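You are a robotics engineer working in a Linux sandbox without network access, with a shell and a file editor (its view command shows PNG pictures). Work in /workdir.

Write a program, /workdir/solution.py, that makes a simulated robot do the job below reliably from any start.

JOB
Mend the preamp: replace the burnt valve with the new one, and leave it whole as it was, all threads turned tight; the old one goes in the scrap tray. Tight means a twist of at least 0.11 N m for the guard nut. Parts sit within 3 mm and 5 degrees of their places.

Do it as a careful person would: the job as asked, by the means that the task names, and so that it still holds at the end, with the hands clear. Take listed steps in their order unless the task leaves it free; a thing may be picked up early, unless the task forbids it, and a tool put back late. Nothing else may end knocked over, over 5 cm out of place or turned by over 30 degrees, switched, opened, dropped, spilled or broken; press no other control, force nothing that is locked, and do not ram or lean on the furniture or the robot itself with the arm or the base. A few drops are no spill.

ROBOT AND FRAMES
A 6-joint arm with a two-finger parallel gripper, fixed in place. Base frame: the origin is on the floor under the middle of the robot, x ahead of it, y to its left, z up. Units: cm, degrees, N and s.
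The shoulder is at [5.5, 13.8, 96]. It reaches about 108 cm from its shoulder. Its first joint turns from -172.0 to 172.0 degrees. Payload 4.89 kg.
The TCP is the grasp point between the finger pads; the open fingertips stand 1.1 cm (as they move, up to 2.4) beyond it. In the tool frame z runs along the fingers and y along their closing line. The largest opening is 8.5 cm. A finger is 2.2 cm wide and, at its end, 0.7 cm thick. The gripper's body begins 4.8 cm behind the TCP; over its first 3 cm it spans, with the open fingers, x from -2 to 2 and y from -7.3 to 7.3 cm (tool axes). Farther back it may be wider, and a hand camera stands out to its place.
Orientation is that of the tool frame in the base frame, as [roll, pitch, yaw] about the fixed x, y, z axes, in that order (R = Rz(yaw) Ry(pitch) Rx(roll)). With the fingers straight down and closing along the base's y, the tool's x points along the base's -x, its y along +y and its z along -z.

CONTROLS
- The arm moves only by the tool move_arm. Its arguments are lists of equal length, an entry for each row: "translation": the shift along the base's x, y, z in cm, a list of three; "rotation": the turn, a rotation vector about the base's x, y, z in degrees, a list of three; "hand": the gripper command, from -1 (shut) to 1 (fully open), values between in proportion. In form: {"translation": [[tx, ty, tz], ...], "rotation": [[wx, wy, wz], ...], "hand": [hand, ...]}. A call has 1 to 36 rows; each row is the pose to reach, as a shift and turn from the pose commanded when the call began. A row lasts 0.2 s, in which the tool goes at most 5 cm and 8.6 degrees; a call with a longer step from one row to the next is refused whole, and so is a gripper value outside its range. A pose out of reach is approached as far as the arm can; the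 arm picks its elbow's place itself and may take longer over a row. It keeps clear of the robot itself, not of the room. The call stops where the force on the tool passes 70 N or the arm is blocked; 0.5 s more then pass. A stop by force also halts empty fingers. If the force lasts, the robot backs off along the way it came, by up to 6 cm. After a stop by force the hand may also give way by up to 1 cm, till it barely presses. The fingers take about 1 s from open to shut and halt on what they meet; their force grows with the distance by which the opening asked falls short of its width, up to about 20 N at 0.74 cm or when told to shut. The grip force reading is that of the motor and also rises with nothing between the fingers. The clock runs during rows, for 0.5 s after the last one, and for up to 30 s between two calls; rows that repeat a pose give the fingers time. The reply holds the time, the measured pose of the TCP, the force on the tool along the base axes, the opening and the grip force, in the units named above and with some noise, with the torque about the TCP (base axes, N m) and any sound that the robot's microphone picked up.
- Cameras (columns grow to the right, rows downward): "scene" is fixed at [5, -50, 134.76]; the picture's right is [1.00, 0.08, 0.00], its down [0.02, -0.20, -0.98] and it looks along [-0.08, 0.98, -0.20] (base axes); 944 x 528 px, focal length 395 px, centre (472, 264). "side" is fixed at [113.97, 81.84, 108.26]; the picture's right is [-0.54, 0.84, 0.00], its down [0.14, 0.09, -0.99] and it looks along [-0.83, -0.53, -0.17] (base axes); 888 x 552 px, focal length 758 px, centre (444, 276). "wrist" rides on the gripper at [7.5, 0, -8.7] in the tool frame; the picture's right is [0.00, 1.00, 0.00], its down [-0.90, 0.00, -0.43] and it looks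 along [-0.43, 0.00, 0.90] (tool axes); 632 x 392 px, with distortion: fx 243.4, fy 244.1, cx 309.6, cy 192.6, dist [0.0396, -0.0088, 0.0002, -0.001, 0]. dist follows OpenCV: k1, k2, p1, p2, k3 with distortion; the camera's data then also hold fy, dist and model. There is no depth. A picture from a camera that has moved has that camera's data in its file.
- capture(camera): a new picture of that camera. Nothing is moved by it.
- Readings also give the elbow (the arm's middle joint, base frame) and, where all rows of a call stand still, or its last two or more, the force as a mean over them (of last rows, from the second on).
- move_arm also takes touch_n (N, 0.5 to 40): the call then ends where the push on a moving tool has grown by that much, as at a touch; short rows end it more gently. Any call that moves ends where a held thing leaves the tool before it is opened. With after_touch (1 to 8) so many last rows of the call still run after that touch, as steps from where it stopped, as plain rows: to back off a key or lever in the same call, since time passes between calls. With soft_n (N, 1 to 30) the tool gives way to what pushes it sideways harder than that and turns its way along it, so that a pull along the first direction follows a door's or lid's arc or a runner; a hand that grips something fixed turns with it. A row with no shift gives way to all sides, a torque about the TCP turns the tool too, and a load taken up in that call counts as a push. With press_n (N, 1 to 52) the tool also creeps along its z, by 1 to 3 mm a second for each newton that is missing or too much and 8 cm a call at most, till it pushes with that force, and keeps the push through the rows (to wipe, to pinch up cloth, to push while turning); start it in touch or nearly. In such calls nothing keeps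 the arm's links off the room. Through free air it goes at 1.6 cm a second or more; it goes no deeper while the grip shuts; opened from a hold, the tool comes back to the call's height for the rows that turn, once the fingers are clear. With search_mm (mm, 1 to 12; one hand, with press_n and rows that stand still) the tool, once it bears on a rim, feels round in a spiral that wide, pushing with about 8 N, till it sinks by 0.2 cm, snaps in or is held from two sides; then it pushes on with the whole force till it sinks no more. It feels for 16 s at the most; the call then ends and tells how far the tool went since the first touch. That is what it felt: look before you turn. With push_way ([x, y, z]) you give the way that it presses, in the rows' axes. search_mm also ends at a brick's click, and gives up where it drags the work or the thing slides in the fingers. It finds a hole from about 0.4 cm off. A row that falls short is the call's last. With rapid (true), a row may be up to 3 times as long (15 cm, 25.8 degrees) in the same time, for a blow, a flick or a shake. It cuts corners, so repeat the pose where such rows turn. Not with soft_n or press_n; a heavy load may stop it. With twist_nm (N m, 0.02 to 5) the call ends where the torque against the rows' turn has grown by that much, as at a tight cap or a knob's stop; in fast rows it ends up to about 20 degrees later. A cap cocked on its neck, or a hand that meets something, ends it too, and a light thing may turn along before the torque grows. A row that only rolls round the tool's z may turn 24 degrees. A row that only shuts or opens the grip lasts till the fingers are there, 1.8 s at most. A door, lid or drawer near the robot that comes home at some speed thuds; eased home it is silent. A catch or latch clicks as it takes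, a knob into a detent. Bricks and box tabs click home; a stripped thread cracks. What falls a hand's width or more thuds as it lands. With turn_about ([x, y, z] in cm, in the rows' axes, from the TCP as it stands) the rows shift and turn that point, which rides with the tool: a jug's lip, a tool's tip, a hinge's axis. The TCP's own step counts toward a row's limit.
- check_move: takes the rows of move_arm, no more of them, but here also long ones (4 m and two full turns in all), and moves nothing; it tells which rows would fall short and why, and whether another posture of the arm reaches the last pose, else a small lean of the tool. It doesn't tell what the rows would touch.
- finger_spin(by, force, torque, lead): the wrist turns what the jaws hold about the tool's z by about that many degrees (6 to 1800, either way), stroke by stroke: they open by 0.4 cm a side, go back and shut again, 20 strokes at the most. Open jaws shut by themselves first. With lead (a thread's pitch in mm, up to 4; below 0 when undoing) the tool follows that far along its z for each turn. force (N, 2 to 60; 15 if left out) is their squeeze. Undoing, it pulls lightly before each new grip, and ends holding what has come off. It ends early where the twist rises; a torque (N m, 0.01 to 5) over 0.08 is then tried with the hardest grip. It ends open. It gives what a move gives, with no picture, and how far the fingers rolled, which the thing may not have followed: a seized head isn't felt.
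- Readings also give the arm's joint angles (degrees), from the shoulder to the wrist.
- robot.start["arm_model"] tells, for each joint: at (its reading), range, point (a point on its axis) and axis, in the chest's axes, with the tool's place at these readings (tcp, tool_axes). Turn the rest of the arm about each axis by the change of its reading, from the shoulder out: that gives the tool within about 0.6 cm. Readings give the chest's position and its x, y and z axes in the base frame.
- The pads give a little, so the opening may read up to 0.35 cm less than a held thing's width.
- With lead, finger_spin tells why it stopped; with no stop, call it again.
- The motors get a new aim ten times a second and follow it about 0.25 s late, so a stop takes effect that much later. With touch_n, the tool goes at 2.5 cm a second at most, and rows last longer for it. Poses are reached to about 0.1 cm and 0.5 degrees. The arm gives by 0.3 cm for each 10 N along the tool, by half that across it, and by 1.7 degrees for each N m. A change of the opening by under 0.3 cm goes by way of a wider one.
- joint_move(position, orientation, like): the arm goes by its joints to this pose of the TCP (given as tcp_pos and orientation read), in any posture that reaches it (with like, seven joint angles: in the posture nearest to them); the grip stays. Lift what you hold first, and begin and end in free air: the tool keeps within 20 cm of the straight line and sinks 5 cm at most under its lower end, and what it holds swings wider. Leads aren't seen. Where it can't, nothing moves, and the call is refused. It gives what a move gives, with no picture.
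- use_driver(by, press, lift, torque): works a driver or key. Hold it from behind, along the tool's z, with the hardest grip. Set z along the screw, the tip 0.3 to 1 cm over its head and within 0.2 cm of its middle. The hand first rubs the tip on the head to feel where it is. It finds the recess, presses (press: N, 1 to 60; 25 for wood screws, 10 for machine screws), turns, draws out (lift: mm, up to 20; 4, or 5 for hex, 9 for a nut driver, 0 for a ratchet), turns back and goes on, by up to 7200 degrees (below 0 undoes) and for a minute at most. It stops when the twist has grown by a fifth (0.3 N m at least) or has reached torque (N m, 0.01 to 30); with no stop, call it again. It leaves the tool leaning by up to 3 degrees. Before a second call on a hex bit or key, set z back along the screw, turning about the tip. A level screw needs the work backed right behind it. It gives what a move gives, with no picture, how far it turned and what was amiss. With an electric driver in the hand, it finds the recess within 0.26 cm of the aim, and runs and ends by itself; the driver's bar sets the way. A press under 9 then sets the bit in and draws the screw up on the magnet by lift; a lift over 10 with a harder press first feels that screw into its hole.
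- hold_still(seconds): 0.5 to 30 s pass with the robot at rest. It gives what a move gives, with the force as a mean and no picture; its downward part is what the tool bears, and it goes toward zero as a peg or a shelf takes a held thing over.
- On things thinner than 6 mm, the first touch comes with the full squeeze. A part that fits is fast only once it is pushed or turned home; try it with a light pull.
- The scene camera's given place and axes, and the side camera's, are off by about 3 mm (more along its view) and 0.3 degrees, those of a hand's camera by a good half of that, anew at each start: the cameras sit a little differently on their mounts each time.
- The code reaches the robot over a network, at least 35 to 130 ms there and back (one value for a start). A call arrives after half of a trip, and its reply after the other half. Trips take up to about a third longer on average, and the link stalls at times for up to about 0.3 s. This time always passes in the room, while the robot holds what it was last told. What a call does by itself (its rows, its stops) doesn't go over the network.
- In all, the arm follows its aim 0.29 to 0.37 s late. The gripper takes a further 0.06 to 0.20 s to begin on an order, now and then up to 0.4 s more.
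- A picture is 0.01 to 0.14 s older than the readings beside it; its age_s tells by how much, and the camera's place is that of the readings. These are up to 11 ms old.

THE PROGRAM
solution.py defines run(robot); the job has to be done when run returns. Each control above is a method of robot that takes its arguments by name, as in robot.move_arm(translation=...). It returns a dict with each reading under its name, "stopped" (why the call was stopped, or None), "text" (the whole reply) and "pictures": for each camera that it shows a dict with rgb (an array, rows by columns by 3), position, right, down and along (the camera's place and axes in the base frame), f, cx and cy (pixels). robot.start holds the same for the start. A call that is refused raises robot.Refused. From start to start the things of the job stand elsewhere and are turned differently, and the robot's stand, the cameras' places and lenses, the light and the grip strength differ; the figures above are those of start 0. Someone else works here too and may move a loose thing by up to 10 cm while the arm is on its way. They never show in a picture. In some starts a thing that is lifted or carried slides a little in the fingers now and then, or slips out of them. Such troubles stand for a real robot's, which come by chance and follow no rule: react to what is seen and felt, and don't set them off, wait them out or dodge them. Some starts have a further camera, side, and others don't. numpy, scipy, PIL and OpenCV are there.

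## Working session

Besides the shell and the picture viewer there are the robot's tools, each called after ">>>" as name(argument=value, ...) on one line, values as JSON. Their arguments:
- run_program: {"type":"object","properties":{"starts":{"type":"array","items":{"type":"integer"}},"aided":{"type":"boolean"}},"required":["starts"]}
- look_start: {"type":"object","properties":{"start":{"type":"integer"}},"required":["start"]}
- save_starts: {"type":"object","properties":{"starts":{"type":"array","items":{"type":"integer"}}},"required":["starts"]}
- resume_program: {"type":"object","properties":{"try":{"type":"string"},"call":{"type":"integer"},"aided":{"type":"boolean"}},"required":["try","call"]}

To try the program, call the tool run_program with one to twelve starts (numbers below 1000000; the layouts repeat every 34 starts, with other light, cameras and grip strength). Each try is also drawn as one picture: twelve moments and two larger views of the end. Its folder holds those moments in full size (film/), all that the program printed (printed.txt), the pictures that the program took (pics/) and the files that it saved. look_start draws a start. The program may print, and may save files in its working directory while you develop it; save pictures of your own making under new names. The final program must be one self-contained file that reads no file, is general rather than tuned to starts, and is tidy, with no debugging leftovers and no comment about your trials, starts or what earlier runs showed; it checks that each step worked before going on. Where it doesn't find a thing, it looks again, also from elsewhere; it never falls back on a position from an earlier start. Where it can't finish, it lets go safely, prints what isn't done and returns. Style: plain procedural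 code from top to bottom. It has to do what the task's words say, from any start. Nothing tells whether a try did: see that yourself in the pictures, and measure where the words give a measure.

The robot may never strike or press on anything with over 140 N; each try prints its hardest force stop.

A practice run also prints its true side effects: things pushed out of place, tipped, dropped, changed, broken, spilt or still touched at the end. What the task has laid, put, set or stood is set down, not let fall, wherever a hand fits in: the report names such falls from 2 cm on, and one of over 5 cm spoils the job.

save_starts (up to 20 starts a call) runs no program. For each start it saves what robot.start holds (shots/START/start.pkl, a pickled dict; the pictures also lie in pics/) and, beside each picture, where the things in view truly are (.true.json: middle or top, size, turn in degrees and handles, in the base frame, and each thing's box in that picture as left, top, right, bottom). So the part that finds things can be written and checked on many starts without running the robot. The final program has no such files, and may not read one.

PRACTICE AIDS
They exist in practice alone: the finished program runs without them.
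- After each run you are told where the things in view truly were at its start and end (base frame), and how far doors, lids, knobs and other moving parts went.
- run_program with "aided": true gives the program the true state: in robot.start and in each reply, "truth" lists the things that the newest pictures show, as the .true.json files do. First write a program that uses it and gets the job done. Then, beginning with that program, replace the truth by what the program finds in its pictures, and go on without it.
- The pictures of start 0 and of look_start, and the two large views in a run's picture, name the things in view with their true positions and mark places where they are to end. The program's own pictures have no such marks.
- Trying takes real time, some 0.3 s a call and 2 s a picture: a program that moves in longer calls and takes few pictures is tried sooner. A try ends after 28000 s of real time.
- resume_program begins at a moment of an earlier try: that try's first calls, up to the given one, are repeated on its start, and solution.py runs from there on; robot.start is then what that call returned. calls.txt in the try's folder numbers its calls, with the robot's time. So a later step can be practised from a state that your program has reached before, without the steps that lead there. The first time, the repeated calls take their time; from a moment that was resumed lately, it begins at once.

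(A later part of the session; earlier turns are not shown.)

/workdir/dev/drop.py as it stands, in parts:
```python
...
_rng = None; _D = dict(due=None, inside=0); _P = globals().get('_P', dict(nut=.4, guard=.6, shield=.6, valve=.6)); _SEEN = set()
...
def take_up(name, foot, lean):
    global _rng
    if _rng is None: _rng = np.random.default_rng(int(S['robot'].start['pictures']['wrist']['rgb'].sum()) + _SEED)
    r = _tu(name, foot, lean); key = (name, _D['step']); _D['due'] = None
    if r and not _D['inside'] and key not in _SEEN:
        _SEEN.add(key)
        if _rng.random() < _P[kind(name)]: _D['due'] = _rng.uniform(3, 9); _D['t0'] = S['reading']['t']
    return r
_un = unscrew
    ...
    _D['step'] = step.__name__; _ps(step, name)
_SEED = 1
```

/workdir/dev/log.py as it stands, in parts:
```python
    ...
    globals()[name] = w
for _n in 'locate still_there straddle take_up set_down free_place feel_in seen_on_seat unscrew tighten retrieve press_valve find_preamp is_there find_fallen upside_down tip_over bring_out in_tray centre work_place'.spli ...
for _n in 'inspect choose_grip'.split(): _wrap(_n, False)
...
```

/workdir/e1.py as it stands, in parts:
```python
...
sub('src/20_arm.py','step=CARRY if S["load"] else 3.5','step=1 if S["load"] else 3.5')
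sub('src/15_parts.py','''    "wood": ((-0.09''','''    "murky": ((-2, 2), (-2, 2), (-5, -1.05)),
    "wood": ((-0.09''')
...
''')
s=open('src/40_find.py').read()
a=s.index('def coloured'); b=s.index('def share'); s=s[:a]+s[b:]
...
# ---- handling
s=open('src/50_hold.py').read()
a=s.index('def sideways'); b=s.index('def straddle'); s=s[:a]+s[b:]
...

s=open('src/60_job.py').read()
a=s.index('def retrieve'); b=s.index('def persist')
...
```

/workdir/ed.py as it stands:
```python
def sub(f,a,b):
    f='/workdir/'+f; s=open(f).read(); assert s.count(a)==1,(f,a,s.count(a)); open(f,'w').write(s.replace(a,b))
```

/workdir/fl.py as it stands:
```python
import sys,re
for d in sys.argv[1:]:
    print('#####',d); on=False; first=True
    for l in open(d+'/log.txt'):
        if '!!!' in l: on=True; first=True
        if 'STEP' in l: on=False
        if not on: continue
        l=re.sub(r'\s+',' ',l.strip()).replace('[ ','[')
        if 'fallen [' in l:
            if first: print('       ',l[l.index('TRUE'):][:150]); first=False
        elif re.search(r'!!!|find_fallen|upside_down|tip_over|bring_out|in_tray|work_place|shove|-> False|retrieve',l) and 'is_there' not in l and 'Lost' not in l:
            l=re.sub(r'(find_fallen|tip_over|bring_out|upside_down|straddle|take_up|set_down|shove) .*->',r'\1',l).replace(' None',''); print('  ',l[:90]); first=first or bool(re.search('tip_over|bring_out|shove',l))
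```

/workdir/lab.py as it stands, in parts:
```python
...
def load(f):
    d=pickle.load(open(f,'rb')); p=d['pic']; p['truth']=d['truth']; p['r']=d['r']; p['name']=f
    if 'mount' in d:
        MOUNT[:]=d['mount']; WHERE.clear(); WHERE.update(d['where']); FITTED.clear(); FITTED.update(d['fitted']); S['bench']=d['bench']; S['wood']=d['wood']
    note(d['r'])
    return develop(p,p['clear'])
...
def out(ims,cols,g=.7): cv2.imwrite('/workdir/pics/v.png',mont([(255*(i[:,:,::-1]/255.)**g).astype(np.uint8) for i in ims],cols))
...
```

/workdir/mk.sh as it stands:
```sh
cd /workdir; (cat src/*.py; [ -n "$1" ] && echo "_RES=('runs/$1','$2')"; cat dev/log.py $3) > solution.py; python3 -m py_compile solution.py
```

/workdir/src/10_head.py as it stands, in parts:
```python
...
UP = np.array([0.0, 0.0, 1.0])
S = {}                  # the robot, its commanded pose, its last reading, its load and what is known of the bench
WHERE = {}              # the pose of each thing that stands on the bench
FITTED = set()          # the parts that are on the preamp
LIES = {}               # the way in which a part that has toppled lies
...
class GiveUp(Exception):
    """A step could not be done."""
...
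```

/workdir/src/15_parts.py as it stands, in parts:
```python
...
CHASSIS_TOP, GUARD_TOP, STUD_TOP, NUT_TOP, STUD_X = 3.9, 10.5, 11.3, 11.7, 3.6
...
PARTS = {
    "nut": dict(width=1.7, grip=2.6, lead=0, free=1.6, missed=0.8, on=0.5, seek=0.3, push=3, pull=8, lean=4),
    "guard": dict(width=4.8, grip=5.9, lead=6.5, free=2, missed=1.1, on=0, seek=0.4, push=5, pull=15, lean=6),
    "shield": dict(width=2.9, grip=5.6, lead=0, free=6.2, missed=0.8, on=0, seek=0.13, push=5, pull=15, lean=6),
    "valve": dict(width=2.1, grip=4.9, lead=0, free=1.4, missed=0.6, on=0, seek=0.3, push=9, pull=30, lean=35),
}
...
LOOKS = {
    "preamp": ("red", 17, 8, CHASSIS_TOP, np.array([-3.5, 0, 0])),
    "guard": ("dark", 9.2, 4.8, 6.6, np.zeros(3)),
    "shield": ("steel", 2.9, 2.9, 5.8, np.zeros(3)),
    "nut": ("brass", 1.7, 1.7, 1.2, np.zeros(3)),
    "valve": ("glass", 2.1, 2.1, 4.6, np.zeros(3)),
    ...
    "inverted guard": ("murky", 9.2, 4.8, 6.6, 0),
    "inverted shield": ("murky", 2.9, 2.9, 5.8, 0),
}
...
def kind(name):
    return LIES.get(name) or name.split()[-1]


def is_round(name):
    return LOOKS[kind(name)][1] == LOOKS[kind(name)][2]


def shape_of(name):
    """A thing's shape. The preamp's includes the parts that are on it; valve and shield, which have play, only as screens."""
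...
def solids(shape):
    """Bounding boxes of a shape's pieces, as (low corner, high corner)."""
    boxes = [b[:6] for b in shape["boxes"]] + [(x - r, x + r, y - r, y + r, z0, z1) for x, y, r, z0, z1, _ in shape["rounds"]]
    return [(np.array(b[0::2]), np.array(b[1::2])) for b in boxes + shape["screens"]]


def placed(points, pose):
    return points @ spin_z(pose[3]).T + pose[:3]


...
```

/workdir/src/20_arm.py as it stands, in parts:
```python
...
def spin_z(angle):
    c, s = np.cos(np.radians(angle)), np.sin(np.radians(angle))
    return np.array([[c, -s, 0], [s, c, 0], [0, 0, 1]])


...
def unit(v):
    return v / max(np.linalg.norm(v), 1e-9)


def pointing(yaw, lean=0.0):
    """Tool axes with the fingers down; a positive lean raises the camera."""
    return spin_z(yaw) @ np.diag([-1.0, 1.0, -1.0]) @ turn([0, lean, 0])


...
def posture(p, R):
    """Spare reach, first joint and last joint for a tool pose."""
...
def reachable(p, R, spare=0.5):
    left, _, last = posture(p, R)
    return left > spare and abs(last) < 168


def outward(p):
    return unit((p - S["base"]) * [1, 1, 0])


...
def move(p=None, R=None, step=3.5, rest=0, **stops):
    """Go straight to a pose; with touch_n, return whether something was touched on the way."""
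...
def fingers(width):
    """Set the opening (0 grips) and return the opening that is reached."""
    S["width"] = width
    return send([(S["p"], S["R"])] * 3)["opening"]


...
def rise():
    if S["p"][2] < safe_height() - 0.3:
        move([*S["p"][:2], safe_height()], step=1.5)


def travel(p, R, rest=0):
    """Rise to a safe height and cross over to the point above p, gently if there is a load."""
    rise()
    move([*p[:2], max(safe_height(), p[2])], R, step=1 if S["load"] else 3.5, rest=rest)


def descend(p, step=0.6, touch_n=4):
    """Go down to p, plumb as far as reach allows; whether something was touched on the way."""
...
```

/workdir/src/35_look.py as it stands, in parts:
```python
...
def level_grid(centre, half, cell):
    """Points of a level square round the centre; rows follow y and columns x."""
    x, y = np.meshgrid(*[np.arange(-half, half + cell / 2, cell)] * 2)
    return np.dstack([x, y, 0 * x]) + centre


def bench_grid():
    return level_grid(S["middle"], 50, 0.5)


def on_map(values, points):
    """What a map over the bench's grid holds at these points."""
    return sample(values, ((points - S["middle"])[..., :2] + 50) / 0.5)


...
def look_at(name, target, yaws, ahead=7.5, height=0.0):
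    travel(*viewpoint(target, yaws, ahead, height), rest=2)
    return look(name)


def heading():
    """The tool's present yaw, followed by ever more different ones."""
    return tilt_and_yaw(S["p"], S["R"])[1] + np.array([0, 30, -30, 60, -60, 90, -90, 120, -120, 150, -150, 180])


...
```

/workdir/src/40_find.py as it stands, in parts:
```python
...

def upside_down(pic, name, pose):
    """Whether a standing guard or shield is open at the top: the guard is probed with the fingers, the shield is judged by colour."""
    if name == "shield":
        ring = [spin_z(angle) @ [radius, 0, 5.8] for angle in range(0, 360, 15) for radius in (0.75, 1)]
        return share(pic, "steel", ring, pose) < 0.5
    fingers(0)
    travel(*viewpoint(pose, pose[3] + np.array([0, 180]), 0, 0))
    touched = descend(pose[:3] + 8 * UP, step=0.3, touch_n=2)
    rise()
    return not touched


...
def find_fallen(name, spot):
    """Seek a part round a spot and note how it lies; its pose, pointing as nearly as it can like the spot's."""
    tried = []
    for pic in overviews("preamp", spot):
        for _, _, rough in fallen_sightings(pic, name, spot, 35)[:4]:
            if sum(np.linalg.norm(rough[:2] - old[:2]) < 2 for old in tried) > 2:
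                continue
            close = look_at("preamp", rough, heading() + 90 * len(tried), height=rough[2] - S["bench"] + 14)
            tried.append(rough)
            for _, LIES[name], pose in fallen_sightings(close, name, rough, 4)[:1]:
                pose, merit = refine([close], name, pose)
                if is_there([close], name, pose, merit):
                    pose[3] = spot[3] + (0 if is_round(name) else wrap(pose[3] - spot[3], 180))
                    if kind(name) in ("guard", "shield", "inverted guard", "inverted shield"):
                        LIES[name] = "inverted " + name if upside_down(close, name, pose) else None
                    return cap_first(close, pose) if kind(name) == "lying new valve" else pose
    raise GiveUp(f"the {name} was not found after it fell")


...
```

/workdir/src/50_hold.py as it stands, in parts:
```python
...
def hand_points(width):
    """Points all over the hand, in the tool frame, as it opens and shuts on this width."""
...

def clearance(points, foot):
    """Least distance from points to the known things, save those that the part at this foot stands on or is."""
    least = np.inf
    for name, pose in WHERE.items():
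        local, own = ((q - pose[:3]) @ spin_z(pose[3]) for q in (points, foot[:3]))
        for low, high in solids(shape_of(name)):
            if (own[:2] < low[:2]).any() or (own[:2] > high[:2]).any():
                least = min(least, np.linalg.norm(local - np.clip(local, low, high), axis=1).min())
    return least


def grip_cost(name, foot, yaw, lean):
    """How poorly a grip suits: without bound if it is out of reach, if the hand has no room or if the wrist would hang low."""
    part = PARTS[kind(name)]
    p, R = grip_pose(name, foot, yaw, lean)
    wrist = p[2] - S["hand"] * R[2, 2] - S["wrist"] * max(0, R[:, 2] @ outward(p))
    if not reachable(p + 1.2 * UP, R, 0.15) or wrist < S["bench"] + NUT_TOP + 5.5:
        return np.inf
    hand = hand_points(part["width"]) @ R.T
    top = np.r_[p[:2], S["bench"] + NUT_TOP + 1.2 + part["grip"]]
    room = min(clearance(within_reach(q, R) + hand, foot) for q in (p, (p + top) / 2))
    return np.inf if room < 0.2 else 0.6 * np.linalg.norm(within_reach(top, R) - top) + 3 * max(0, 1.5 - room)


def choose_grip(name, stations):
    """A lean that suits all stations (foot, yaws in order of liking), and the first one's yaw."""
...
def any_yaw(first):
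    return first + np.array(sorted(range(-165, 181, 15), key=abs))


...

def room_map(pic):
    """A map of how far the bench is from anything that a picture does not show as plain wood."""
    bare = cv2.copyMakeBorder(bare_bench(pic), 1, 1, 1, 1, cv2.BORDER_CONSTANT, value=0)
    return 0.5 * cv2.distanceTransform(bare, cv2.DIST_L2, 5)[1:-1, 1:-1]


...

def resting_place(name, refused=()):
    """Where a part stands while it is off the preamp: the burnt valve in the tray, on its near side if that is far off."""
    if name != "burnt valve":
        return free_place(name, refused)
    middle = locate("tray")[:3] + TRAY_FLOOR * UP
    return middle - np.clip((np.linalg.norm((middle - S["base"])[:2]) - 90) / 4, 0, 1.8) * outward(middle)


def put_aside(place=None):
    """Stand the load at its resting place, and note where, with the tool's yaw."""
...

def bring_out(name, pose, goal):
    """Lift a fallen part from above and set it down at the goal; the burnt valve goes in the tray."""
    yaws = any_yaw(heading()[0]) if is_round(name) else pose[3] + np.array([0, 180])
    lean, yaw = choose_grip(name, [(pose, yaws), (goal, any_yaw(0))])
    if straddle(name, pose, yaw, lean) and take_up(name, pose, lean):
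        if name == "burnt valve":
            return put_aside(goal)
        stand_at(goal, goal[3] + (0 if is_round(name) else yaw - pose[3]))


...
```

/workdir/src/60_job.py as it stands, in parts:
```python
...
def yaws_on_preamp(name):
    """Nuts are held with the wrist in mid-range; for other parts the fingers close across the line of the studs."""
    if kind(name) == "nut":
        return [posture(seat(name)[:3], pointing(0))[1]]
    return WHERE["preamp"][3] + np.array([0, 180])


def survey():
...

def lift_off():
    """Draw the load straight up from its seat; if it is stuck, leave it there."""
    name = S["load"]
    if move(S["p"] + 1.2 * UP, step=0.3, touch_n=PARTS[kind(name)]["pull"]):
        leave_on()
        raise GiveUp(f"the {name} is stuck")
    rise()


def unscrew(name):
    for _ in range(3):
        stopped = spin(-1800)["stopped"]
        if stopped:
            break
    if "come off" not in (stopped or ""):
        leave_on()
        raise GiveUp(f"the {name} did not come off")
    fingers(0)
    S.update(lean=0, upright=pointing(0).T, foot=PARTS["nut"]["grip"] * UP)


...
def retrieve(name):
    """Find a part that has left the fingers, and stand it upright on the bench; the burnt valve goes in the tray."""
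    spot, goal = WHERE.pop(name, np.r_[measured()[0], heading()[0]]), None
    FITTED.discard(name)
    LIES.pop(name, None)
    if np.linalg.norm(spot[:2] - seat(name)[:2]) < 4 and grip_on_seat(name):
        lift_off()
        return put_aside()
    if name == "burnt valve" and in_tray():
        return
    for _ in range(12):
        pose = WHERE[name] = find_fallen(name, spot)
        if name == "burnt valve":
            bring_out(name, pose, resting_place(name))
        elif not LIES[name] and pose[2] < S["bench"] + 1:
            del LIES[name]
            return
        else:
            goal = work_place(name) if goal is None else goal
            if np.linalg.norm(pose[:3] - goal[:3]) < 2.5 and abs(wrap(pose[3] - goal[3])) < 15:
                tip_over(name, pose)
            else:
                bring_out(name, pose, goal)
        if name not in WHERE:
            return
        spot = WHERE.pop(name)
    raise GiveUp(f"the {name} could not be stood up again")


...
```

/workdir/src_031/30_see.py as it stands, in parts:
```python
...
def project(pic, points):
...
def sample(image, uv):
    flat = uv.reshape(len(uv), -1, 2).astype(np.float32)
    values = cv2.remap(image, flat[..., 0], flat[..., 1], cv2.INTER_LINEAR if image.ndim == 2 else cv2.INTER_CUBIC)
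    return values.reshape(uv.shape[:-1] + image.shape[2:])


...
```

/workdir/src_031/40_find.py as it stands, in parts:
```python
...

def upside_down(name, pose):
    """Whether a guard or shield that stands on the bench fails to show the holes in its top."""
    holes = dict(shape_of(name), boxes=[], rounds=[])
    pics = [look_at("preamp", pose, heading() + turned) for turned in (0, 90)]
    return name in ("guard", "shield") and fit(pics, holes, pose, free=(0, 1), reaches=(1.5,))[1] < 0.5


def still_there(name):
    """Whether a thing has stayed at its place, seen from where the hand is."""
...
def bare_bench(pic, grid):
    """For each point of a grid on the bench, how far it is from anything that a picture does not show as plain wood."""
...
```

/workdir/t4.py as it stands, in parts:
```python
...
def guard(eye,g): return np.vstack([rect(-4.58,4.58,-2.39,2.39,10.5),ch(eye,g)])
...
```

View /workdir/pics/v.png

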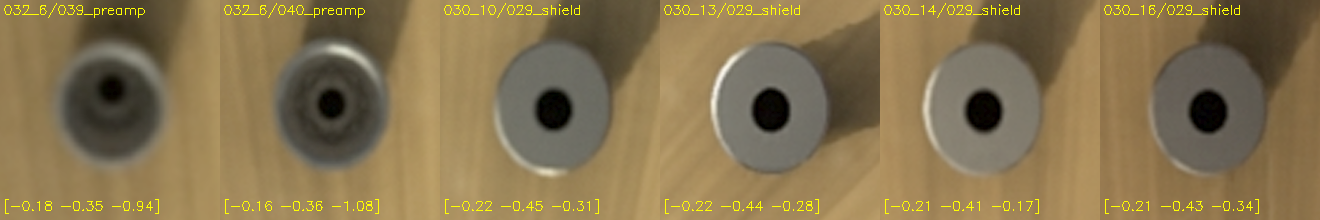

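```bash
cd /workdir; cat > e2.py <<'E'
from ed import sub
sub('src/15_parts.py','"inverted shield": ("murky"','"inverted shield": ("steel"')
s=open('src/40_find.py').read()
a=s.index('def upside_down'); b=s.index('    fingers(0)\n    travel(*viewpoint')
s=s[:a]+'''def upside_down(name, pose):
    """Whether a standing shield lacks the black hole in its top, or a standing guard lets the shut fingers in."""
    if name == "shield":
        pic = look_at("preamp", pose, heading(), ahead=2)
        rings = pose[:3] + [[spin_z(angle) @ [radius, 0, 5.8] for angle in range(0, 360, 15)] for radius in (0.2, 0.9)]
        hole, lid = sample(pic["tones"], project(pic, rings))[..., 2].mean(1)
        return hole > lid - 0.9
'''+s[b:]
s=s.replace('upside_down(close, name, pose)','upside_down(name, pose)')
open('src/40_find.py','w').write(s)

sub('src/50_hold.py','''if it is out of reach, if the hand has no room or if the wrist would hang low."""''','''if it is out of reach or if the hand has no room."""''')
sub('src/50_hold.py','''    wrist = p[2] - S["hand"] * R[2, 2] - S["wrist"] * max(0, R[:, 2] @ outward(p))
    if not reachable(p + 1.2 * UP, R, 0.15) or wrist < S["bench"] + NUT_TOP + 5.5:
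''','''    if not reachable(p + 1.2 * UP, R, 0.15) or clearance(wrist_points(p, R), foot) < 6:
''')
sub('src/50_hold.py','''def clearance(points, foot):''','''def wrist_points(p, R):
    """Points on the axes of the wrist's housings and of the forearm's end."""
    ahead, across, _ = spin_z(posture(p, R)[1]).T
    centre = p - S["hand"] * R[:, 2]
    corner = centre + S["wrist"] * unit(np.cross(across, R[:, 2]))
    return np.array([centre, (centre + corner) / 2] + [corner - a * across - b * ahead for a, b in
                                                       ((0, 0), (5, 0), (10, 0), (15, 0), (14, 6), (14, 12), (14, 18))])


def clearance(points, foot):''')
s=open('src/50_hold.py').read()
a=s.index('def room_map'); b=s.index('def resting_place')
s=s[:a]+'''def room_map(free):
    """A map of how far each place is from the nearest one that is not free."""
    framed = cv2.copyMakeBorder(free.astype(np.uint8), 1, 1, 1, 1, cv2.BORDER_CONSTANT, value=0)
    return 0.5 * cv2.distanceTransform(framed, cv2.DIST_L2, 5)[1:-1, 1:-1]


def places(room, name, refused=()):
    """Places where a part fits on the bench, led by those that are roomy and near the preamp, yet out of the hand's way."""
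    radius = max(np.linalg.norm(high[:2]) for _, high in solids(shape_of(name)))
    grid = bench_grid()
    reach = np.linalg.norm((grid - S["base"])[..., :2], axis=2)
    cost = np.linalg.norm(grid - WHERE["preamp"][:3], axis=2) + 8 * np.maximum(0, radius + 4 - room) + np.maximum(0, reach - 80)
    for tall in (WHERE["preamp"][:3], placed(np.array([-9, 0, 0]), WHERE["preamp"]), WHERE["holder"][:3], WHERE["tray"][:3]):
        cost += 4 * np.maximum(0, 14 - np.linalg.norm(grid - tall, axis=2))
    good = (room > radius + 0.5) & (reach > 45) & (reach < 87)
    for place in refused:
        good &= np.linalg.norm(grid - place, axis=2) > radius + 10
    return grid[good][cost[good].argsort()]


def free_place(name, refused=()):
    """Look for a place for a part; a nut leaves the best one for the guard."""
    for pic in look_outs(None):
        room = room_map(bare_bench(pic))
        kept = places(room, "guard")[:1] if kind(name) == "nut" and "guard" in FITTED else []
        for place in places(room, name, [*kept, *refused]):
            return place
    raise GiveUp(f"there is no bare place for the {name}")


def work_place(name):
    """A pose on the bench that points to where the hand can lean far: over bare bench, or out over its edge."""
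    bare = 0
    for looks, pic in enumerate(look_outs(None)):
        bare = np.maximum(bare, bare_bench(pic))
        room = room_map(bare)
        bench = cv2.fillConvexPoly(0 * bare, cv2.convexHull(np.argwhere(room > 2)[:, ::-1].astype(np.int32)), 1)
        air = room_map(bare + 1 - bench)
        for place in places(room, name)[::5] if looks else []:
            for yaw in posture(place, pointing(0))[1] + np.array([120, -120, 145, -145, 100, -100]):
                beside = place + np.array([[6], [12]]) * spin_z(yaw)[:, 0]
                if on_map(air, beside[None]).min() > 5 - 0.6 * looks and all(
                        grip_cost(name, place + z * UP, yaw + swing + 180 * (lean < 0), lean) < np.inf
                        for lean, z in ((45, -1), (-45, 1)) for swing in (-10, 10)):
                    return np.r_[place, yaw]
    raise GiveUp(f"there is no room to stand the {name} up")


'''+s[b:]
open('src/50_hold.py','w').write(s)
sub('src/60_job.py','''def unscrew(name):
    for _ in range(3):''','''def unscrew(name):
    for _ in range(5):''')
sub('src/60_job.py','''        lift_off()
        return put_aside()
''','''        if kind(name) == "nut":
            unscrew(name)
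        lift_off()
        return put_aside()
''')
E
python3 e2.py; cat > t27.py <<'E'
from lab import *
import sys
ims=[]
for d,name,way in (('runs/032_start3','shield','lying shield'),('runs/032_start7','guard','lying guard')):
    fs=sorted(glob.glob(d+'/*_None.pkl'))[-6:]
    def look_outs(n):
        for f in fs:
            p=load(f); S['middle']=WHERE['preamp'][:3]; print(f); yield p
    LIES[name]=way; p=load(fs[0]); S['middle']=WHERE['preamp'][:3]
    im=cv2.resize(np.clip(sample(p['rgb'],project(p,bench_grid())),0,255).astype(np.uint8),None,fx=2,fy=2)
    t=time.time(); g=work_place(name); print(g,time.time()-t)
    q=lambda v: tuple((((v-S['middle'])[:2]+50)*4).astype(int).tolist())
    cv2.arrowedLine(im,q(g[:3]),q(g[:3]+12*spin_z(g[3])[:,0]),(0,255,0),2)
    ims.append(im[::-1].copy())
out(ims,2)
E
python3 t27.py
```

```text
Traceback (most recent call last):
  File "/workdir/t27.py", line 11, in <module>
    t=time.time(); g=work_place(name); print(g,time.time()-t)
                     ~~~~~~~~~~^^^^^^
  File "/workdir/src/50_hold.py", line 167, in work_place
    for looks, pic in enumerate(look_outs(None)):
                      ~~~~~~~~~^^^^^^^^^^^^^^^^^
  File "/workdir/src/35_look.py", line 92, in look_outs
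    if not S["load"] and S["width"] < 8.5:
                         ~^^^^^^^^^
KeyError: 'width'
```

View /workdir/pics/v.png

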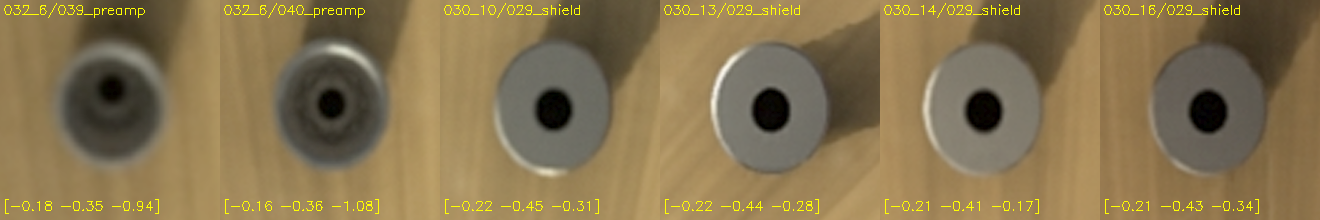

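```bash
cd /workdir; sed -i 's/^    LIES\[name\]=way;/    import lab; lab.look_outs=look_outs; LIES[name]=way;/' t27.py; python3 t27.py
```

```text
runs/032_start3/053_None.pkl
runs/032_start3/054_None.pkl
[ 61.954  64.539  75.96  160.041] 0.2751650810241699
runs/032_start7/030_None.pkl
runs/032_start7/031_None.pkl
[  87.552   17.165   75.97  -117.368] 0.21428227424621582
```

```bash
cd /workdir; cat > e2.py <<'E'
from ed import sub
sub('src/50_hold.py','''def bring_out(name, pose, goal):
    """Lift a fallen part from above and set it down at the goal; the burnt valve goes in the tray."""
    yaws = any_yaw(heading()[0]) if is_round(name) else pose[3] + np.array([0, 180])
    lean, yaw = choose_grip(name, [(pose, yaws), (goal, any_yaw(0))])
''','''def grip_yaws(name, pose):
    return any_yaw(pose[3]) if is_round(name) else pose[3] + np.array([0, 180])


def hemmed_in(name, pose):
    leans = PARTS[kind(name)]["lean"] * np.array([0, 1, -1])
    return all(grip_cost(name, pose, yaw, lean) == np.inf for lean in leans for yaw in grip_yaws(name, pose))


def shove(name, pose):
    """Push a part along with the shut fingers, the way that gives it the most room."""
    body = placed(level_grid(UP / 2, 0.5, 0.125).reshape(-1, 3) * LOOKS[kind(name)][1:4], pose)
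    choices = []
    for bearing, turned in product(range(0, 360, 15), (0, 180)):
        way, R = spin_z(bearing)[:, 0], pointing(bearing + turned)
        start = pose[:3] + (((body - pose[:3]) @ way).min() - 2.3) * way + 2.8 * UP
        rooms = [clearance(body + far * way, pose) for far in (0, 1, 2.5, 5)]
        path = [start + far * way for far in (0, 3, 6)]
        if (min(rooms) > rooms[0] - 0.2 and on_map(S["was bare"], (body + 7 * way)[None]).mean() > 0.9
                and all(reachable(p, R) and clearance(p + hand_points(0) @ R.T, pose) > 0.1 for p in path)):
            choices.append((rooms[-1], path, R))
    if not choices:
        raise GiveUp(f"there is no way to get at the {name}")
    _, path, R = max(choices, key=lambda item: item[0])
    travel(path[0], R)
    fingers(0)
    if not descend(path[0]):
        move(path[-1], step=0.3, touch_n=5)
        move(0.2 * path[0] + 0.8 * S["p"], step=0.5)
    rise()


def bring_out(name, pose, goal):
    """Lift a fallen part from above and set it down at the goal; the burnt valve goes in the tray."""
    lean, yaw = choose_grip(name, [(pose, grip_yaws(name, pose)), (goal, any_yaw(0))])
''')
sub('src/60_job.py','''        if name == "burnt valve":
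            bring_out(name, pose, resting_place(name))''','''        if hemmed_in(name, pose):
            shove(name, pose)
        elif name == "burnt valve":
            bring_out(name, pose, resting_place(name))''')
sub('dev/log.py',"centre work_place'","centre work_place shove'")
sub('dev/drop.py',"_D['due'] = _rng.uniform(3, 9); _D['t0'] = S['reading']['t']","_D['due'] = _rng.uniform(3, 8.5); _D['t0'] = S['reading']['t'] + 1e6 * (kind(name) == 'nut' and _D['step'] == 'take_off')")
sub('dev/drop.py',"_D['t0'] = S['reading']['t']\n_send","_D['t0'] = S['reading']['t'] + 1\n_send")
sub('dev/drop.py',"_SEED = 1","_SEED = 2")
E
python3 e2.py; ./mk.sh "" "" dev/drop.py
```

```text
(no output)
```

>>> run_program(starts=[1,2,3,4,5,6,7,8,9,11], aided=true)

```text
start 1: the program ran to its end; ended at 788 s after 198 calls; force stops 0; side effects: none; picture: runs/033_start1/film.png
truly, at the start (base frame, cm): valve preamp middle [70.9, 53.5, 81.6], turned -63.0 degrees; valve shield middle [72.9, 50.6, 82.8], turned -63.0 degrees; valve guard middle [72.9, 50.6, 83.2], turned -63.0 degrees; new valve middle [76.8, 33.9, 79.2], turned -48.0 degrees; guard nut middle [71.3, 53.8, 87.1], turned -63.0 degrees; guard nut middle [74.5, 47.4, 87.1], turned -63.0 degrees; scrap top [51.5, 51.1, 76.4], turned -52.0 degrees
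truly, at the end (base frame, cm): valve preamp middle [70.9, 53.5, 81.6], turned -63.0 degrees; valve shield middle [106.9, 5.6, 77.5], turned -130.0 degrees; valve guard middle [62.9, 40.6, 79.3], turned -63.0 degrees; new valve middle [76.8, 33.8, 79.2], turned -48.0 degrees; guard nut middle [82.9, 21.0, 76.6], turned 60.0 degrees; guard nut middle [55.5, 64.5, 76.6], turned 86.0 degrees; burnt valve middle [72.9, 50.6, 82.7], turned -63.0 degrees; scrap top [51.5, 51.1, 76.4], turned -52.0 degrees; valve holder middle [78.5, 35.2, 76.6], turned -48.0 degrees
truly, parts that move: tool drawer slides from 0 (shut) to 320 (open) mm: 0 at the start, 0 to 0 on the way, 0 at the end; heat knob turns from 0 (shut) to 270 (open) degrees: 0 at the start, 0 to 0 on the way, 0 at the end; lead drawer slides from 0 (shut) to 320 (open) mm: 0 at the start, 0 to 0 on the way, 0 at the end
Stopped: there is no way to get at the shield. Not done: take off the shield; take off the burnt valve; put on the new valve; put on the shield; put on the guard; put on the inner nut; put on the outer nut.
t 788.0 real 1050

start 2: the program ran to its end; ended at 860 s after 238 calls; force stops 0; side effects: none; picture: runs/033_start2/film.png
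truly, at the start (base frame, cm): valve preamp middle [58.5, 46.4, 81.6], turned -31.0 degrees; valve shield middle [61.7, 44.9, 82.8], turned -31.0 degrees; valve guard middle [61.7, 44.9, 83.2], turned -31.0 degrees; new valve middle [68.7, 36.1, 79.2], turned -31.0 degrees; guard nut middle [58.6, 46.8, 87.1], turned -31.0 degrees; guard nut middle [64.8, 43.1, 87.1], turned -31.0 degrees; scrap top [61.5, 62.9, 76.4], turned -29.0 degrees
truly, at the end (base frame, cm): valve preamp middle [58.5, 46.4, 81.6], turned -31.0 degrees; valve shield middle [40.2, 63.5, 78.9], turned -31.0 degrees; valve guard middle [79.4, 26.5, 79.3], turned -31.0 degrees; new valve middle [49.4, 72.7, 78.6], turned -175.0 degrees; guard nut middle [80.7, 42.9, 76.6], turned 107.0 degrees; guard nut middle [75.2, 48.5, 76.6], turned 121.0 degrees; burnt valve middle [61.5, 62.8, 79.0], turned -31.0 degrees; scrap top [61.5, 62.9, 76.4], turned -29.0 degrees; scrap tray middle [61.5, 62.9, 77.1], turned -29.0 degrees; pliers middle [67.0, 77.7, 76.8], turned -17.0 degrees; valve holder middle [69.9, 38.0, 76.6], turned -32.0 degrees; open pedal shell middle [88.0, 73.2, 77.8], turned -69.0 degrees; pedal circuit board middle [100.1, 64.7, 77.0], turned -41.0 degrees; notebook middle [78.5, 92.6, 76.6], turned 32.0 degrees; tool drawer middle [70.3, 47.0, 62.3], slid to 0.0 (shut 0.0, open 32.0)
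truly, parts that move: tool drawer slides from 0 (shut) to 320 (open) mm: 0 at the start, 0 to 0 on the way, 0 at the end; heat knob turns from 0 (shut) to 270 (open) degrees: 0 at the start, 0 to 0 on the way, 0 at the end; cleaning cupboard door turns from 0 (shut) to 100 (open) degrees: 0 at the start, 0 to 0 on the way, 0 at the end
Stopped: there is no way to get at the new valve. Not done: put on the new valve; put on the shield; put on the guard; put on the inner nut; put on the outer nut.
t 860.4 real 1116

start 3: the program ran to its end; ended at 927 s after 259 calls; force stops 0; side effects: pa shield on the floor; picture: runs/033_start3/film.png
truly, at the start (base frame, cm): valve preamp middle [71.2, 39.1, 81.6], turned -33.0 degrees; valve shield middle [74.4, 37.6, 82.8], turned -33.0 degrees; valve guard middle [74.4, 37.6, 83.2], turned -33.0 degrees; new valve middle [76.8, 22.8, 79.2], turned -32.0 degrees; guard nut middle [71.4, 39.5, 87.1], turned -33.0 degrees; guard nut middle [77.4, 35.6, 87.1], turned -33.0 degrees; scrap top [57.2, 52.2, 76.4], turned -48.0 degrees; scrap tray middle [57.2, 52.2, 77.1], turned -48.0 degrees
truly, at the end (base frame, cm): valve preamp middle [71.2, 39.1, 81.6], turned -33.0 degrees; valve shield middle [66.7, 15.5, 1.5], turned -94.0 degrees; valve guard middle [90.9, 14.5, 79.3], turned 35.0 degrees; new valve middle [76.8, 22.8, 79.2], turned -32.0 degrees; guard nut middle [62.3, 66.0, 76.6], turned 123.0 degrees; guard nut middle [88.5, 27.4, 76.6], turned 130.0 degrees; burnt valve middle [74.4, 37.6, 82.7], turned -33.0 degrees; scrap top [57.2, 52.2, 76.4], turned -48.0 degrees; valve holder middle [77.9, 24.7, 76.6], turned -32.0 degrees
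truly, parts that move: tool drawer slides from 0 (shut) to 320 (open) mm: 0 at the start, 0 to 0 on the way, 0 at the end
Stopped: the shield was not found after it fell. Not done: take off the shield; take off the burnt valve; put on the new valve; put on the shield; put on the guard; put on the inner nut; put on the outer nut.
t 926.6 real 1222

start 4: the program ran to its end; ended at 647 s after 144 calls; force stops 0; side effects: none; picture: runs/033_start4/film.png
truly, at the start (base frame, cm): valve preamp middle [68.3, 45.6, 81.6], turned -55.0 degrees; valve shield middle [70.6, 42.9, 82.8], turned -55.0 degrees; valve guard middle [70.6, 43.0, 83.2], turned -55.0 degrees; new valve middle [89.9, 32.4, 79.2], turned -17.0 degrees; guard nut middle [68.6, 45.9, 87.1], turned -55.0 degrees; guard nut middle [72.7, 40.0, 87.1], turned -55.0 degrees; scrap top [84.3, 49.9, 76.4], turned 3.0 degrees
truly, at the end (base frame, cm): valve preamp middle [68.3, 45.6, 81.6], turned -55.0 degrees; valve shield middle [74.2, 33.3, 77.5], turned -162.0 degrees; valve guard middle [90.2, 21.0, 79.3], turned -55.0 degrees; new valve middle [89.9, 32.4, 79.2], turned -17.0 degrees; guard nut middle [76.7, 35.7, 76.6], turned 96.0 degrees; guard nut middle [52.6, 54.5, 76.6], turned 95.0 degrees; burnt valve middle [70.6, 42.9, 82.7], turned -55.0 degrees; scrap top [84.3, 49.9, 76.4], turned 3.0 degrees; valve holder middle [90.6, 34.5, 76.6], turned -17.0 degrees; scrap tray middle [84.3, 49.9, 77.1], turned 3.0 degrees; tool drawer middle [84.5, 39.9, 62.3], slid to 0.0 (shut 0.0, open 32.0)
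truly, parts that move: tool drawer slides from 0 (shut) to 320 (open) mm: 0 at the start, 0 to 0 on the way, 0 at the end
Stopped: there is no way to get at the shield. Not done: take off the shield; take off the burnt valve; put on the new valve; put on the shield; put on the guard; put on the inner nut; put on the outer nut.
t 647.4 real 858

start 5: the program ran to its end; ended at 797 s after 205 calls; force stops 0; side effects: none; picture: runs/033_start5/film.png
truly, at the start (base frame, cm): valve preamp middle [71.2, 38.9, 81.6], turned -57.0 degrees; valve shield middle [73.4, 36.2, 82.8], turned -57.0 degrees; valve guard middle [73.4, 36.2, 83.2], turned -57.0 degrees; new valve middle [83.1, 25.2, 79.2], turned -13.0 degrees; guard nut middle [71.5, 39.2, 87.1], turned -57.0 degrees; guard nut middle [75.3, 33.1, 87.1], turned -57.0 degrees; scrap top [60.8, 56.5, 76.4], turned -47.0 degrees
truly, at the end (base frame, cm): valve preamp middle [71.2, 38.9, 81.6], turned -57.0 degrees; valve shield middle [48.3, 51.2, 78.9], turned -57.0 degrees; valve guard middle [92.3, 13.8, 79.3], turned 35.0 degrees; new valve middle [85.8, 24.2, 77.8], turned 124.0 degrees; guard nut middle [58.9, 38.4, 76.6], turned -33.0 degrees; guard nut middle [54.7, 45.2, 76.6], turned 90.0 degrees; burnt valve middle [60.6, 56.6, 79.0], turned -57.0 degrees; scrap top [60.8, 56.5, 76.4], turned -47.0 degrees; valve holder middle [83.6, 27.4, 76.6], turned -13.0 degrees
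truly, parts that move: tool drawer slides from 0 (shut) to 320 (open) mm: 0 at the start, 0 to 0 on the way, 0 at the end
Stopped: there is no way to get at the new valve. Not done: put on the new valve; put on the shield; put on the guard; put on the inner nut; put on the outer nut.
t 796.5 real 1069

start 6: the program ran to its end; ended at 827 s after 196 calls; force stops 0; side effects: pa valve on the floor; picture: runs/033_start6/film.png
truly, at the start (base frame, cm): valve preamp middle [70.2, 35.0, 81.6], turned -34.0 degrees; valve shield middle [73.3, 33.4, 82.8], turned -34.0 degrees; valve guard middle [73.3, 33.4, 83.2], turned -34.0 degrees; new valve middle [77.0, 22.8, 79.2], turned -68.0 degrees; guard nut middle [70.3, 35.4, 87.1], turned -34.0 degrees; guard nut middle [76.3, 31.4, 87.1], turned -34.0 degrees; scrap top [60.8, 51.0, 76.4], turned -13.0 degrees; valve holder middle [79.0, 23.6, 76.6], turned -68.0 degrees
truly, at the end (base frame, cm): valve preamp middle [70.5, 35.8, 81.6], turned -28.0 degrees; valve shield middle [73.8, 34.5, 82.8], turned -30.0 degrees; valve guard middle [77.5, 26.1, 80.5], turned 1.0 degrees; new valve middle [50.1, 4.4, 1.1], turned 100.0 degrees; guard nut middle [79.1, 47.3, 76.6], turned 130.0 degrees; guard nut middle [83.7, 38.9, 76.6], turned 178.0 degrees; burnt valve middle [73.7, 34.6, 82.7], turned -28.0 degrees; scrap top [60.8, 51.0, 76.4], turned -13.0 degrees; valve holder middle [79.7, 25.7, 76.6], turned -70.0 degrees; scrap tray middle [60.8, 51.0, 77.1], turned -13.0 degrees; tool drawer middle [77.4, 32.9, 62.3], slid to -0.0 (shut 0.0, open 32.0)
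truly, parts that move: tool drawer slides from 0 (shut) to 320 (open) mm: 0 at the start, 0 to 0 on the way, -0 at the end; heat knob turns from 0 (shut) to 270 (open) degrees: 0 at the start, 0 to 0 on the way, 0 at the end; amplifier volume knob turns from 0 (shut) to 270 (open) degrees: 0 at the start, 0 to 0 on the way, 0 at the end
Stopped: there is no way to get at the guard. Not done: take off the guard; take off the shield; take off the burnt valve; put on the new valve; put on the shield; put on the guard; put on the inner nut; put on the outer nut.
t 826.5 real 1148

start 7: the program ran to its end; ended at 670 s after 156 calls; force stops 0; side effects: none; picture: runs/033_start7/film.png
truly, at the start (base frame, cm): valve preamp middle [70.5, 39.6, 81.6], turned -49.0 degrees; valve shield middle [73.1, 37.2, 82.8], turned -49.0 degrees; valve guard middle [73.1, 37.2, 83.2], turned -49.0 degrees; new valve middle [88.0, 31.0, 79.2], turned -38.0 degrees; guard nut middle [70.7, 39.9, 87.1], turned -49.0 degrees; guard nut middle [75.4, 34.5, 87.1], turned -49.0 degrees; scrap top [83.9, 50.8, 76.4], turned -102.0 degrees
truly, at the end (base frame, cm): valve preamp middle [70.5, 39.6, 81.6], turned -49.0 degrees; valve shield middle [85.1, 25.2, 77.5], turned -49.0 degrees; valve guard middle [78.2, 28.7, 79.3], turned -53.0 degrees; new valve middle [88.0, 31.0, 79.2], turned -38.0 degrees; guard nut middle [53.7, 47.0, 76.6], turned 89.0 degrees; guard nut middle [76.7, 23.7, 76.6], turned 78.0 degrees; burnt valve middle [73.1, 37.2, 82.7], turned -49.0 degrees; scrap top [83.9, 50.8, 76.4], turned -102.0 degrees; valve holder middle [89.3, 32.7, 76.6], turned -38.0 degrees; scrap tray middle [83.9, 50.8, 77.1], turned -102.0 degrees
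truly, parts that move: tool drawer slides from 0 (shut) to 320 (open) mm: 0 at the start, 0 to 0 on the way, 0 at the end; heat knob turns from 0 (shut) to 270 (open) degrees: 0 at the start, 0 to 0 on the way, 0 at the end; cleaning cupboard door turns from 0 (shut) to 100 (open) degrees: 0 at the start, 0 to 0 on the way, 0 at the end
Stopped: there is no way to get at the shield. Not done: take off the shield; take off the burnt valve; put on the new valve; put on the shield; put on the guard; put on the inner nut; put on the outer nut.
t 670.0 real 882

start 8: the program ran to its end; ended at 1800 s after 675 calls; force stops 0; side effects: none; picture: runs/033_start8/film.png
truly, at the start (base frame, cm): valve preamp middle [66.6, 43.7, 81.6], turned -95.0 degrees; valve shield middle [66.7, 40.1, 82.8], turned -95.0 degrees; valve guard middle [66.7, 40.1, 83.2], turned -95.0 degrees; new valve middle [83.4, 37.4, 79.2], turned -41.0 degrees; guard nut middle [67.0, 43.7, 87.1], turned -95.0 degrees; guard nut middle [66.4, 36.6, 87.1], turned -95.0 degrees; scrap top [55.8, 60.6, 76.4], turned -49.0 degrees
truly, at the end (base frame, cm): valve preamp middle [66.6, 43.7, 81.6], turned -95.0 degrees; valve shield middle [47.7, 54.1, 77.4], turned -109.0 degrees; valve guard middle [83.3, 20.7, 79.3], turned -95.0 degrees; new valve middle [66.7, 40.1, 82.7], turned -40.0 degrees; guard nut middle [72.3, 27.7, 76.6], turned 38.0 degrees; guard nut middle [53.7, 46.7, 76.6], turned 42.0 degrees; burnt valve middle [54.9, 61.0, 77.4], turned 75.0 degrees; scrap top [55.4, 60.9, 76.4], turned -53.0 degrees; scrap tray middle [55.4, 60.9, 77.1], turned -53.0 degrees; pliers middle [74.1, 70.7, 76.8], turned -17.0 degrees
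truly, parts that move: tool drawer slides from 0 (shut) to 320 (open) mm: 0 at the start, 0 to 0 on the way, 0 at the end; cleaning cupboard door turns from 0 (shut) to 100 (open) degrees: 0 at the start, 0 to 0 on the way, 0 at the end
Stopped: the shield could not be stood up again. Not done: put on the shield; put on the guard; put on the inner nut; put on the outer nut.
t 1800.2 real 2185

start 9: the program ran to its end; ended at 900 s after 290 calls; force stops 0; side effects: none; picture: runs/033_start9/film.png
truly, at the start (base frame, cm): valve preamp middle [59.7, 49.9, 81.6], turned -75.0 degrees; valve shield middle [61.0, 46.6, 82.8], turned -75.0 degrees; valve guard middle [61.0, 46.6, 83.2], turned -75.0 degrees; new valve middle [75.1, 44.7, 79.2], turned -64.0 degrees; guard nut middle [60.1, 50.1, 87.1], turned -75.0 degrees; guard nut middle [61.9, 43.1, 87.1], turned -75.0 degrees; scrap top [50.3, 67.6, 76.4], turned -52.0 degrees
truly, at the end (base frame, cm): valve preamp middle [59.7, 49.9, 81.6], turned -75.0 degrees; valve shield middle [68.4, 29.5, 77.5], turned 29.0 degrees; valve guard middle [76.5, 28.9, 79.3], turned -75.0 degrees; new valve middle [61.0, 46.6, 82.7], turned -64.0 degrees; guard nut middle [47.0, 54.0, 76.6], turned 76.0 degrees; guard nut middle [65.5, 34.1, 76.6], turned 41.0 degrees; burnt valve middle [50.1, 67.7, 79.0], turned -75.0 degrees; scrap top [50.3, 67.6, 76.4], turned -52.0 degrees; valve holder middle [77.0, 45.5, 76.6], turned -64.0 degrees
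truly, parts that move: tool drawer slides from 0 (shut) to 320 (open) mm: 0 at the start, 0 to 0 on the way, 0 at the end; cleaning cupboard door turns from 0 (shut) to 100 (open) degrees: 0 at the start, 0 to 0 on the way, 0 at the end
Stopped: there is no way to get at the shield. Not done: put on the shield; put on the guard; put on the inner nut; put on the outer nut.
t 899.6 real 1209

start 11: the program ran to its end; ended at 1302 s after 412 calls; force stops 0; side effects: none; picture: runs/033_start11/film.png
truly, at the start (base frame, cm): valve preamp middle [80.4, 43.5, 81.6], turned -44.0 degrees; valve shield middle [83.2, 41.3, 82.8], turned -44.0 degrees; valve guard middle [83.2, 41.3, 83.2], turned -44.0 degrees; new valve middle [65.5, 27.5, 79.2], turned -54.0 degrees; guard nut middle [80.7, 43.8, 87.1], turned -44.0 degrees; guard nut middle [85.8, 38.8, 87.1], turned -44.0 degrees; scrap top [57.8, 39.3, 76.4], turned -13.0 degrees
truly, at the end (base frame, cm): valve preamp middle [80.4, 43.5, 81.6], turned -44.0 degrees; valve shield middle [92.6, 6.2, 77.4], turned -35.0 degrees; valve guard middle [81.8, 24.3, 79.3], turned -44.0 degrees; new valve middle [65.5, 27.5, 79.2], turned -54.0 degrees; guard nut middle [55.6, 53.3, 76.6], turned 96.0 degrees; guard nut middle [84.6, 12.3, 76.6], turned 95.0 degrees; burnt valve middle [83.2, 41.3, 82.7], turned -44.0 degrees; scrap top [57.8, 39.3, 76.4], turned -13.0 degrees; valve holder middle [67.3, 28.8, 76.6], turned -54.0 degrees
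truly, parts that move: tool drawer slides from 0 (shut) to 320 (open) mm: 0 at the start, 0 to 0 on the way, 0 at the end; heat knob turns from 0 (shut) to 270 (open) degrees: 0 at the start, 0 to 0 on the way, 0 at the end; cleaning cupboard door turns from 0 (shut) to 100 (open) degrees: 0 at the start, 0 to 0 on the way, 0 at the end; lead drawer slides from 0 (shut) to 320 (open) mm: 0 at the start, 0 to 0 on the way, 0 at the end
Stopped: the shield could not be stood up again. Not done: take off the shield; take off the burnt valve; put on the new valve; put on the shield; put on the guard; put on the inner nut; put on the outer nut.
t 1302.2 real 1578
```

```bash
cd /workdir; python3 fl.py runs/033_start{1,2,3,4,5,6,7,9} | cut -c1-130
```

```text
##### runs/033_start1
   657.8 !!! DROP shield at [10.98 -0.89 12.92]
        TRUE [([81.6, 42.7, 77.5], -107.0, 90)]
   665.8 find_fallen [81.66 42.66 76. -17.49]
   680.2 work_place shield -> [90.44 14.05 76. -144.56]
   722.6 bring_out
        TRUE [([90.8, 13.8, 77.5], 125.0, 90)]
   730.1 find_fallen [90.85 13.74 76. -145.46]
        TRUE [([106.9, 5.6, 77.5], -130.0, 90)]
   780.8 find_fallen [107.63 4.94 76. -40.8 ]
   780.8 !!! GiveUp there is no way to get at the shield
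##### runs/033_start2
   729.4 !!! DROP new valve at [7.86 -3.02 12.95]
        TRUE [([70.0, 28.8, 77.1], -54.0, 90)]
   737.6 find_fallen [69.84 28.78 75.98 36.39]
   751.1 work_place new valve -> [49.71 72.49 75.98 149.8 ]
   798.3 bring_out
        TRUE [([49.6, 72.5, 77.0], 60.0, 90)]
   804.4 find_fallen [49.48 72.65 75.98 149.69]
   846.2 tip_over
        TRUE [([49.4, 72.7, 78.6], -175.0, 0)]
   853.8 find_fallen [72.99 75.81 75.98 343.39]
   853.8 !!! GiveUp there is no way to get at the new valve
##### runs/033_start3
   286.2 !!! DROP outer nut at [17.21 -0.86 11.22]
        TRUE [([71.4, 39.5, 87.1], -33.0, 0), ([88.5, 27.4, 76.6], 130.0, 0)]
   297.3 find_fallen [88.53 27.41 76. 165.7 ]
   297.3 retrieve outer nut ->
   644.1 retrieve guard ->
   685.2 !!! DROP shield at [-2.52 -9.81 10.01]
        TRUE [([66.7, 15.5, 1.5], -94.0, 90)]
   921.6 !!! GiveUp the shield was not found after it fell
##### runs/033_start4
   527.4 !!! DROP inner nut at [11.19 0.59 12.85]
        TRUE [([76.7, 35.7, 76.6], 96.0, 0)]
   536.4 find_fallen [76.78 35.63 75.97 168.9 ]
   536.4 retrieve inner nut ->
   633.2 !!! DROP shield at [13.78 -3.04 11.16]
        TRUE [([74.2, 33.3, 77.5], -162.0, 90)]
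   640.8 find_fallen [74.23 33.21 75.97 -71.55]
   640.8 !!! GiveUp there is no way to get at the shield
##### runs/033_start5
   544.4 !!! DROP inner nut at [-9.07 -8.03 12.85]
        TRUE [([58.9, 38.4, 76.6], -33.0, 180), ([54.7, 45.2, 76.6], 90.0, 0)]
   553.8 find_fallen [58.89 38.45 75.98 -63.1 ]
   553.8 retrieve inner nut ->
   588.6 !!! DROP guard at [2.68 0.32 12.81]
   637.3 retrieve guard ->
   776.1 !!! DROP new valve at [11.6 1.8 12.93]
        TRUE [([85.8, 24.2, 77.8], 124.0, 121)]
   789.6 find_fallen [85.35 24.23 75.98 171.7 ]
   789.6 !!! GiveUp there is no way to get at the new valve
##### runs/033_start6
   544.5 !!! DROP inner nut at [-1.62 13.98 5.86]
        TRUE [([79.1, 47.3, 76.6], 130.0, 0), ([83.7, 38.9, 76.6], 178.0, 0)]
   555.1 find_fallen [79.02 47.32 75.95 168.3 ]
   555.1 retrieve inner nut ->
   595.0 !!! DROP guard at [6.27 -2.88 12.94]
        TRUE [([77.3, 23.7, 80.8], 1.0, 116)]
   764.7 find_fallen [76.04 24.4 75.95 1.64]
   777.6 work_place guard -> [86.26 10.93 75.95 -121.76]
   799.0 take_up False
   799.0 bring_out
        TRUE [([77.5, 26.1, 80.5], 1.0, 180)]
   821.8 upside_down True
   821.8 find_fallen [77.82 25.97 75.95 0.86]
   821.8 !!! GiveUp there is no way to get at the guard
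##### runs/033_start7
   542.7 !!! DROP inner nut at [-20.31 -8.09 4.8 ]
        TRUE [([53.7, 47.0, 76.6], 89.0, 0)]
   553.8 find_fallen [53.61 46.97 75.98 171.7 ]
   553.8 retrieve inner nut ->
   598.3 !!! DROP guard at [12.96 -0.62 12.84]
        TRUE [([78.2, 28.7, 79.3], -53.0, 0)]
   619.3 upside_down False
   619.3 find_fallen [78.1 28.65 75.98 -52.39]
   619.3 retrieve guard ->
   654.2 !!! DROP shield at [18.37 -3.01 12.84]
        TRUE [([85.1, 25.2, 77.5], -49.0, 90)]
   662.4 find_fallen [84.99 25.19 75.98 -138.88]
   662.4 !!! GiveUp there is no way to get at the shield
##### runs/033_start9
   630.3 !!! DROP shield at [2.98 0.19 12.83]
   668.9 retrieve shield ->
   704.7 !!! DROP burnt valve at [-16.34 -3.38 12.84]
   710.6 in_tray -> False
        TRUE [([54.5, 59.5, 78.6], -75.0, 0)]
   716.2 find_fallen [54.43 59.42 75.98 -74.6 ]
   754.4 bring_out
   754.4 retrieve burnt valve ->
   884.9 !!! DROP shield at [12.82 1.64 12.99]
        TRUE [([68.4, 29.5, 77.5], 29.0, 90)]
   892.5 find_fallen [68.36 29.5 75.98 -60.46]
   892.5 !!! GiveUp there is no way to get at the shield
```

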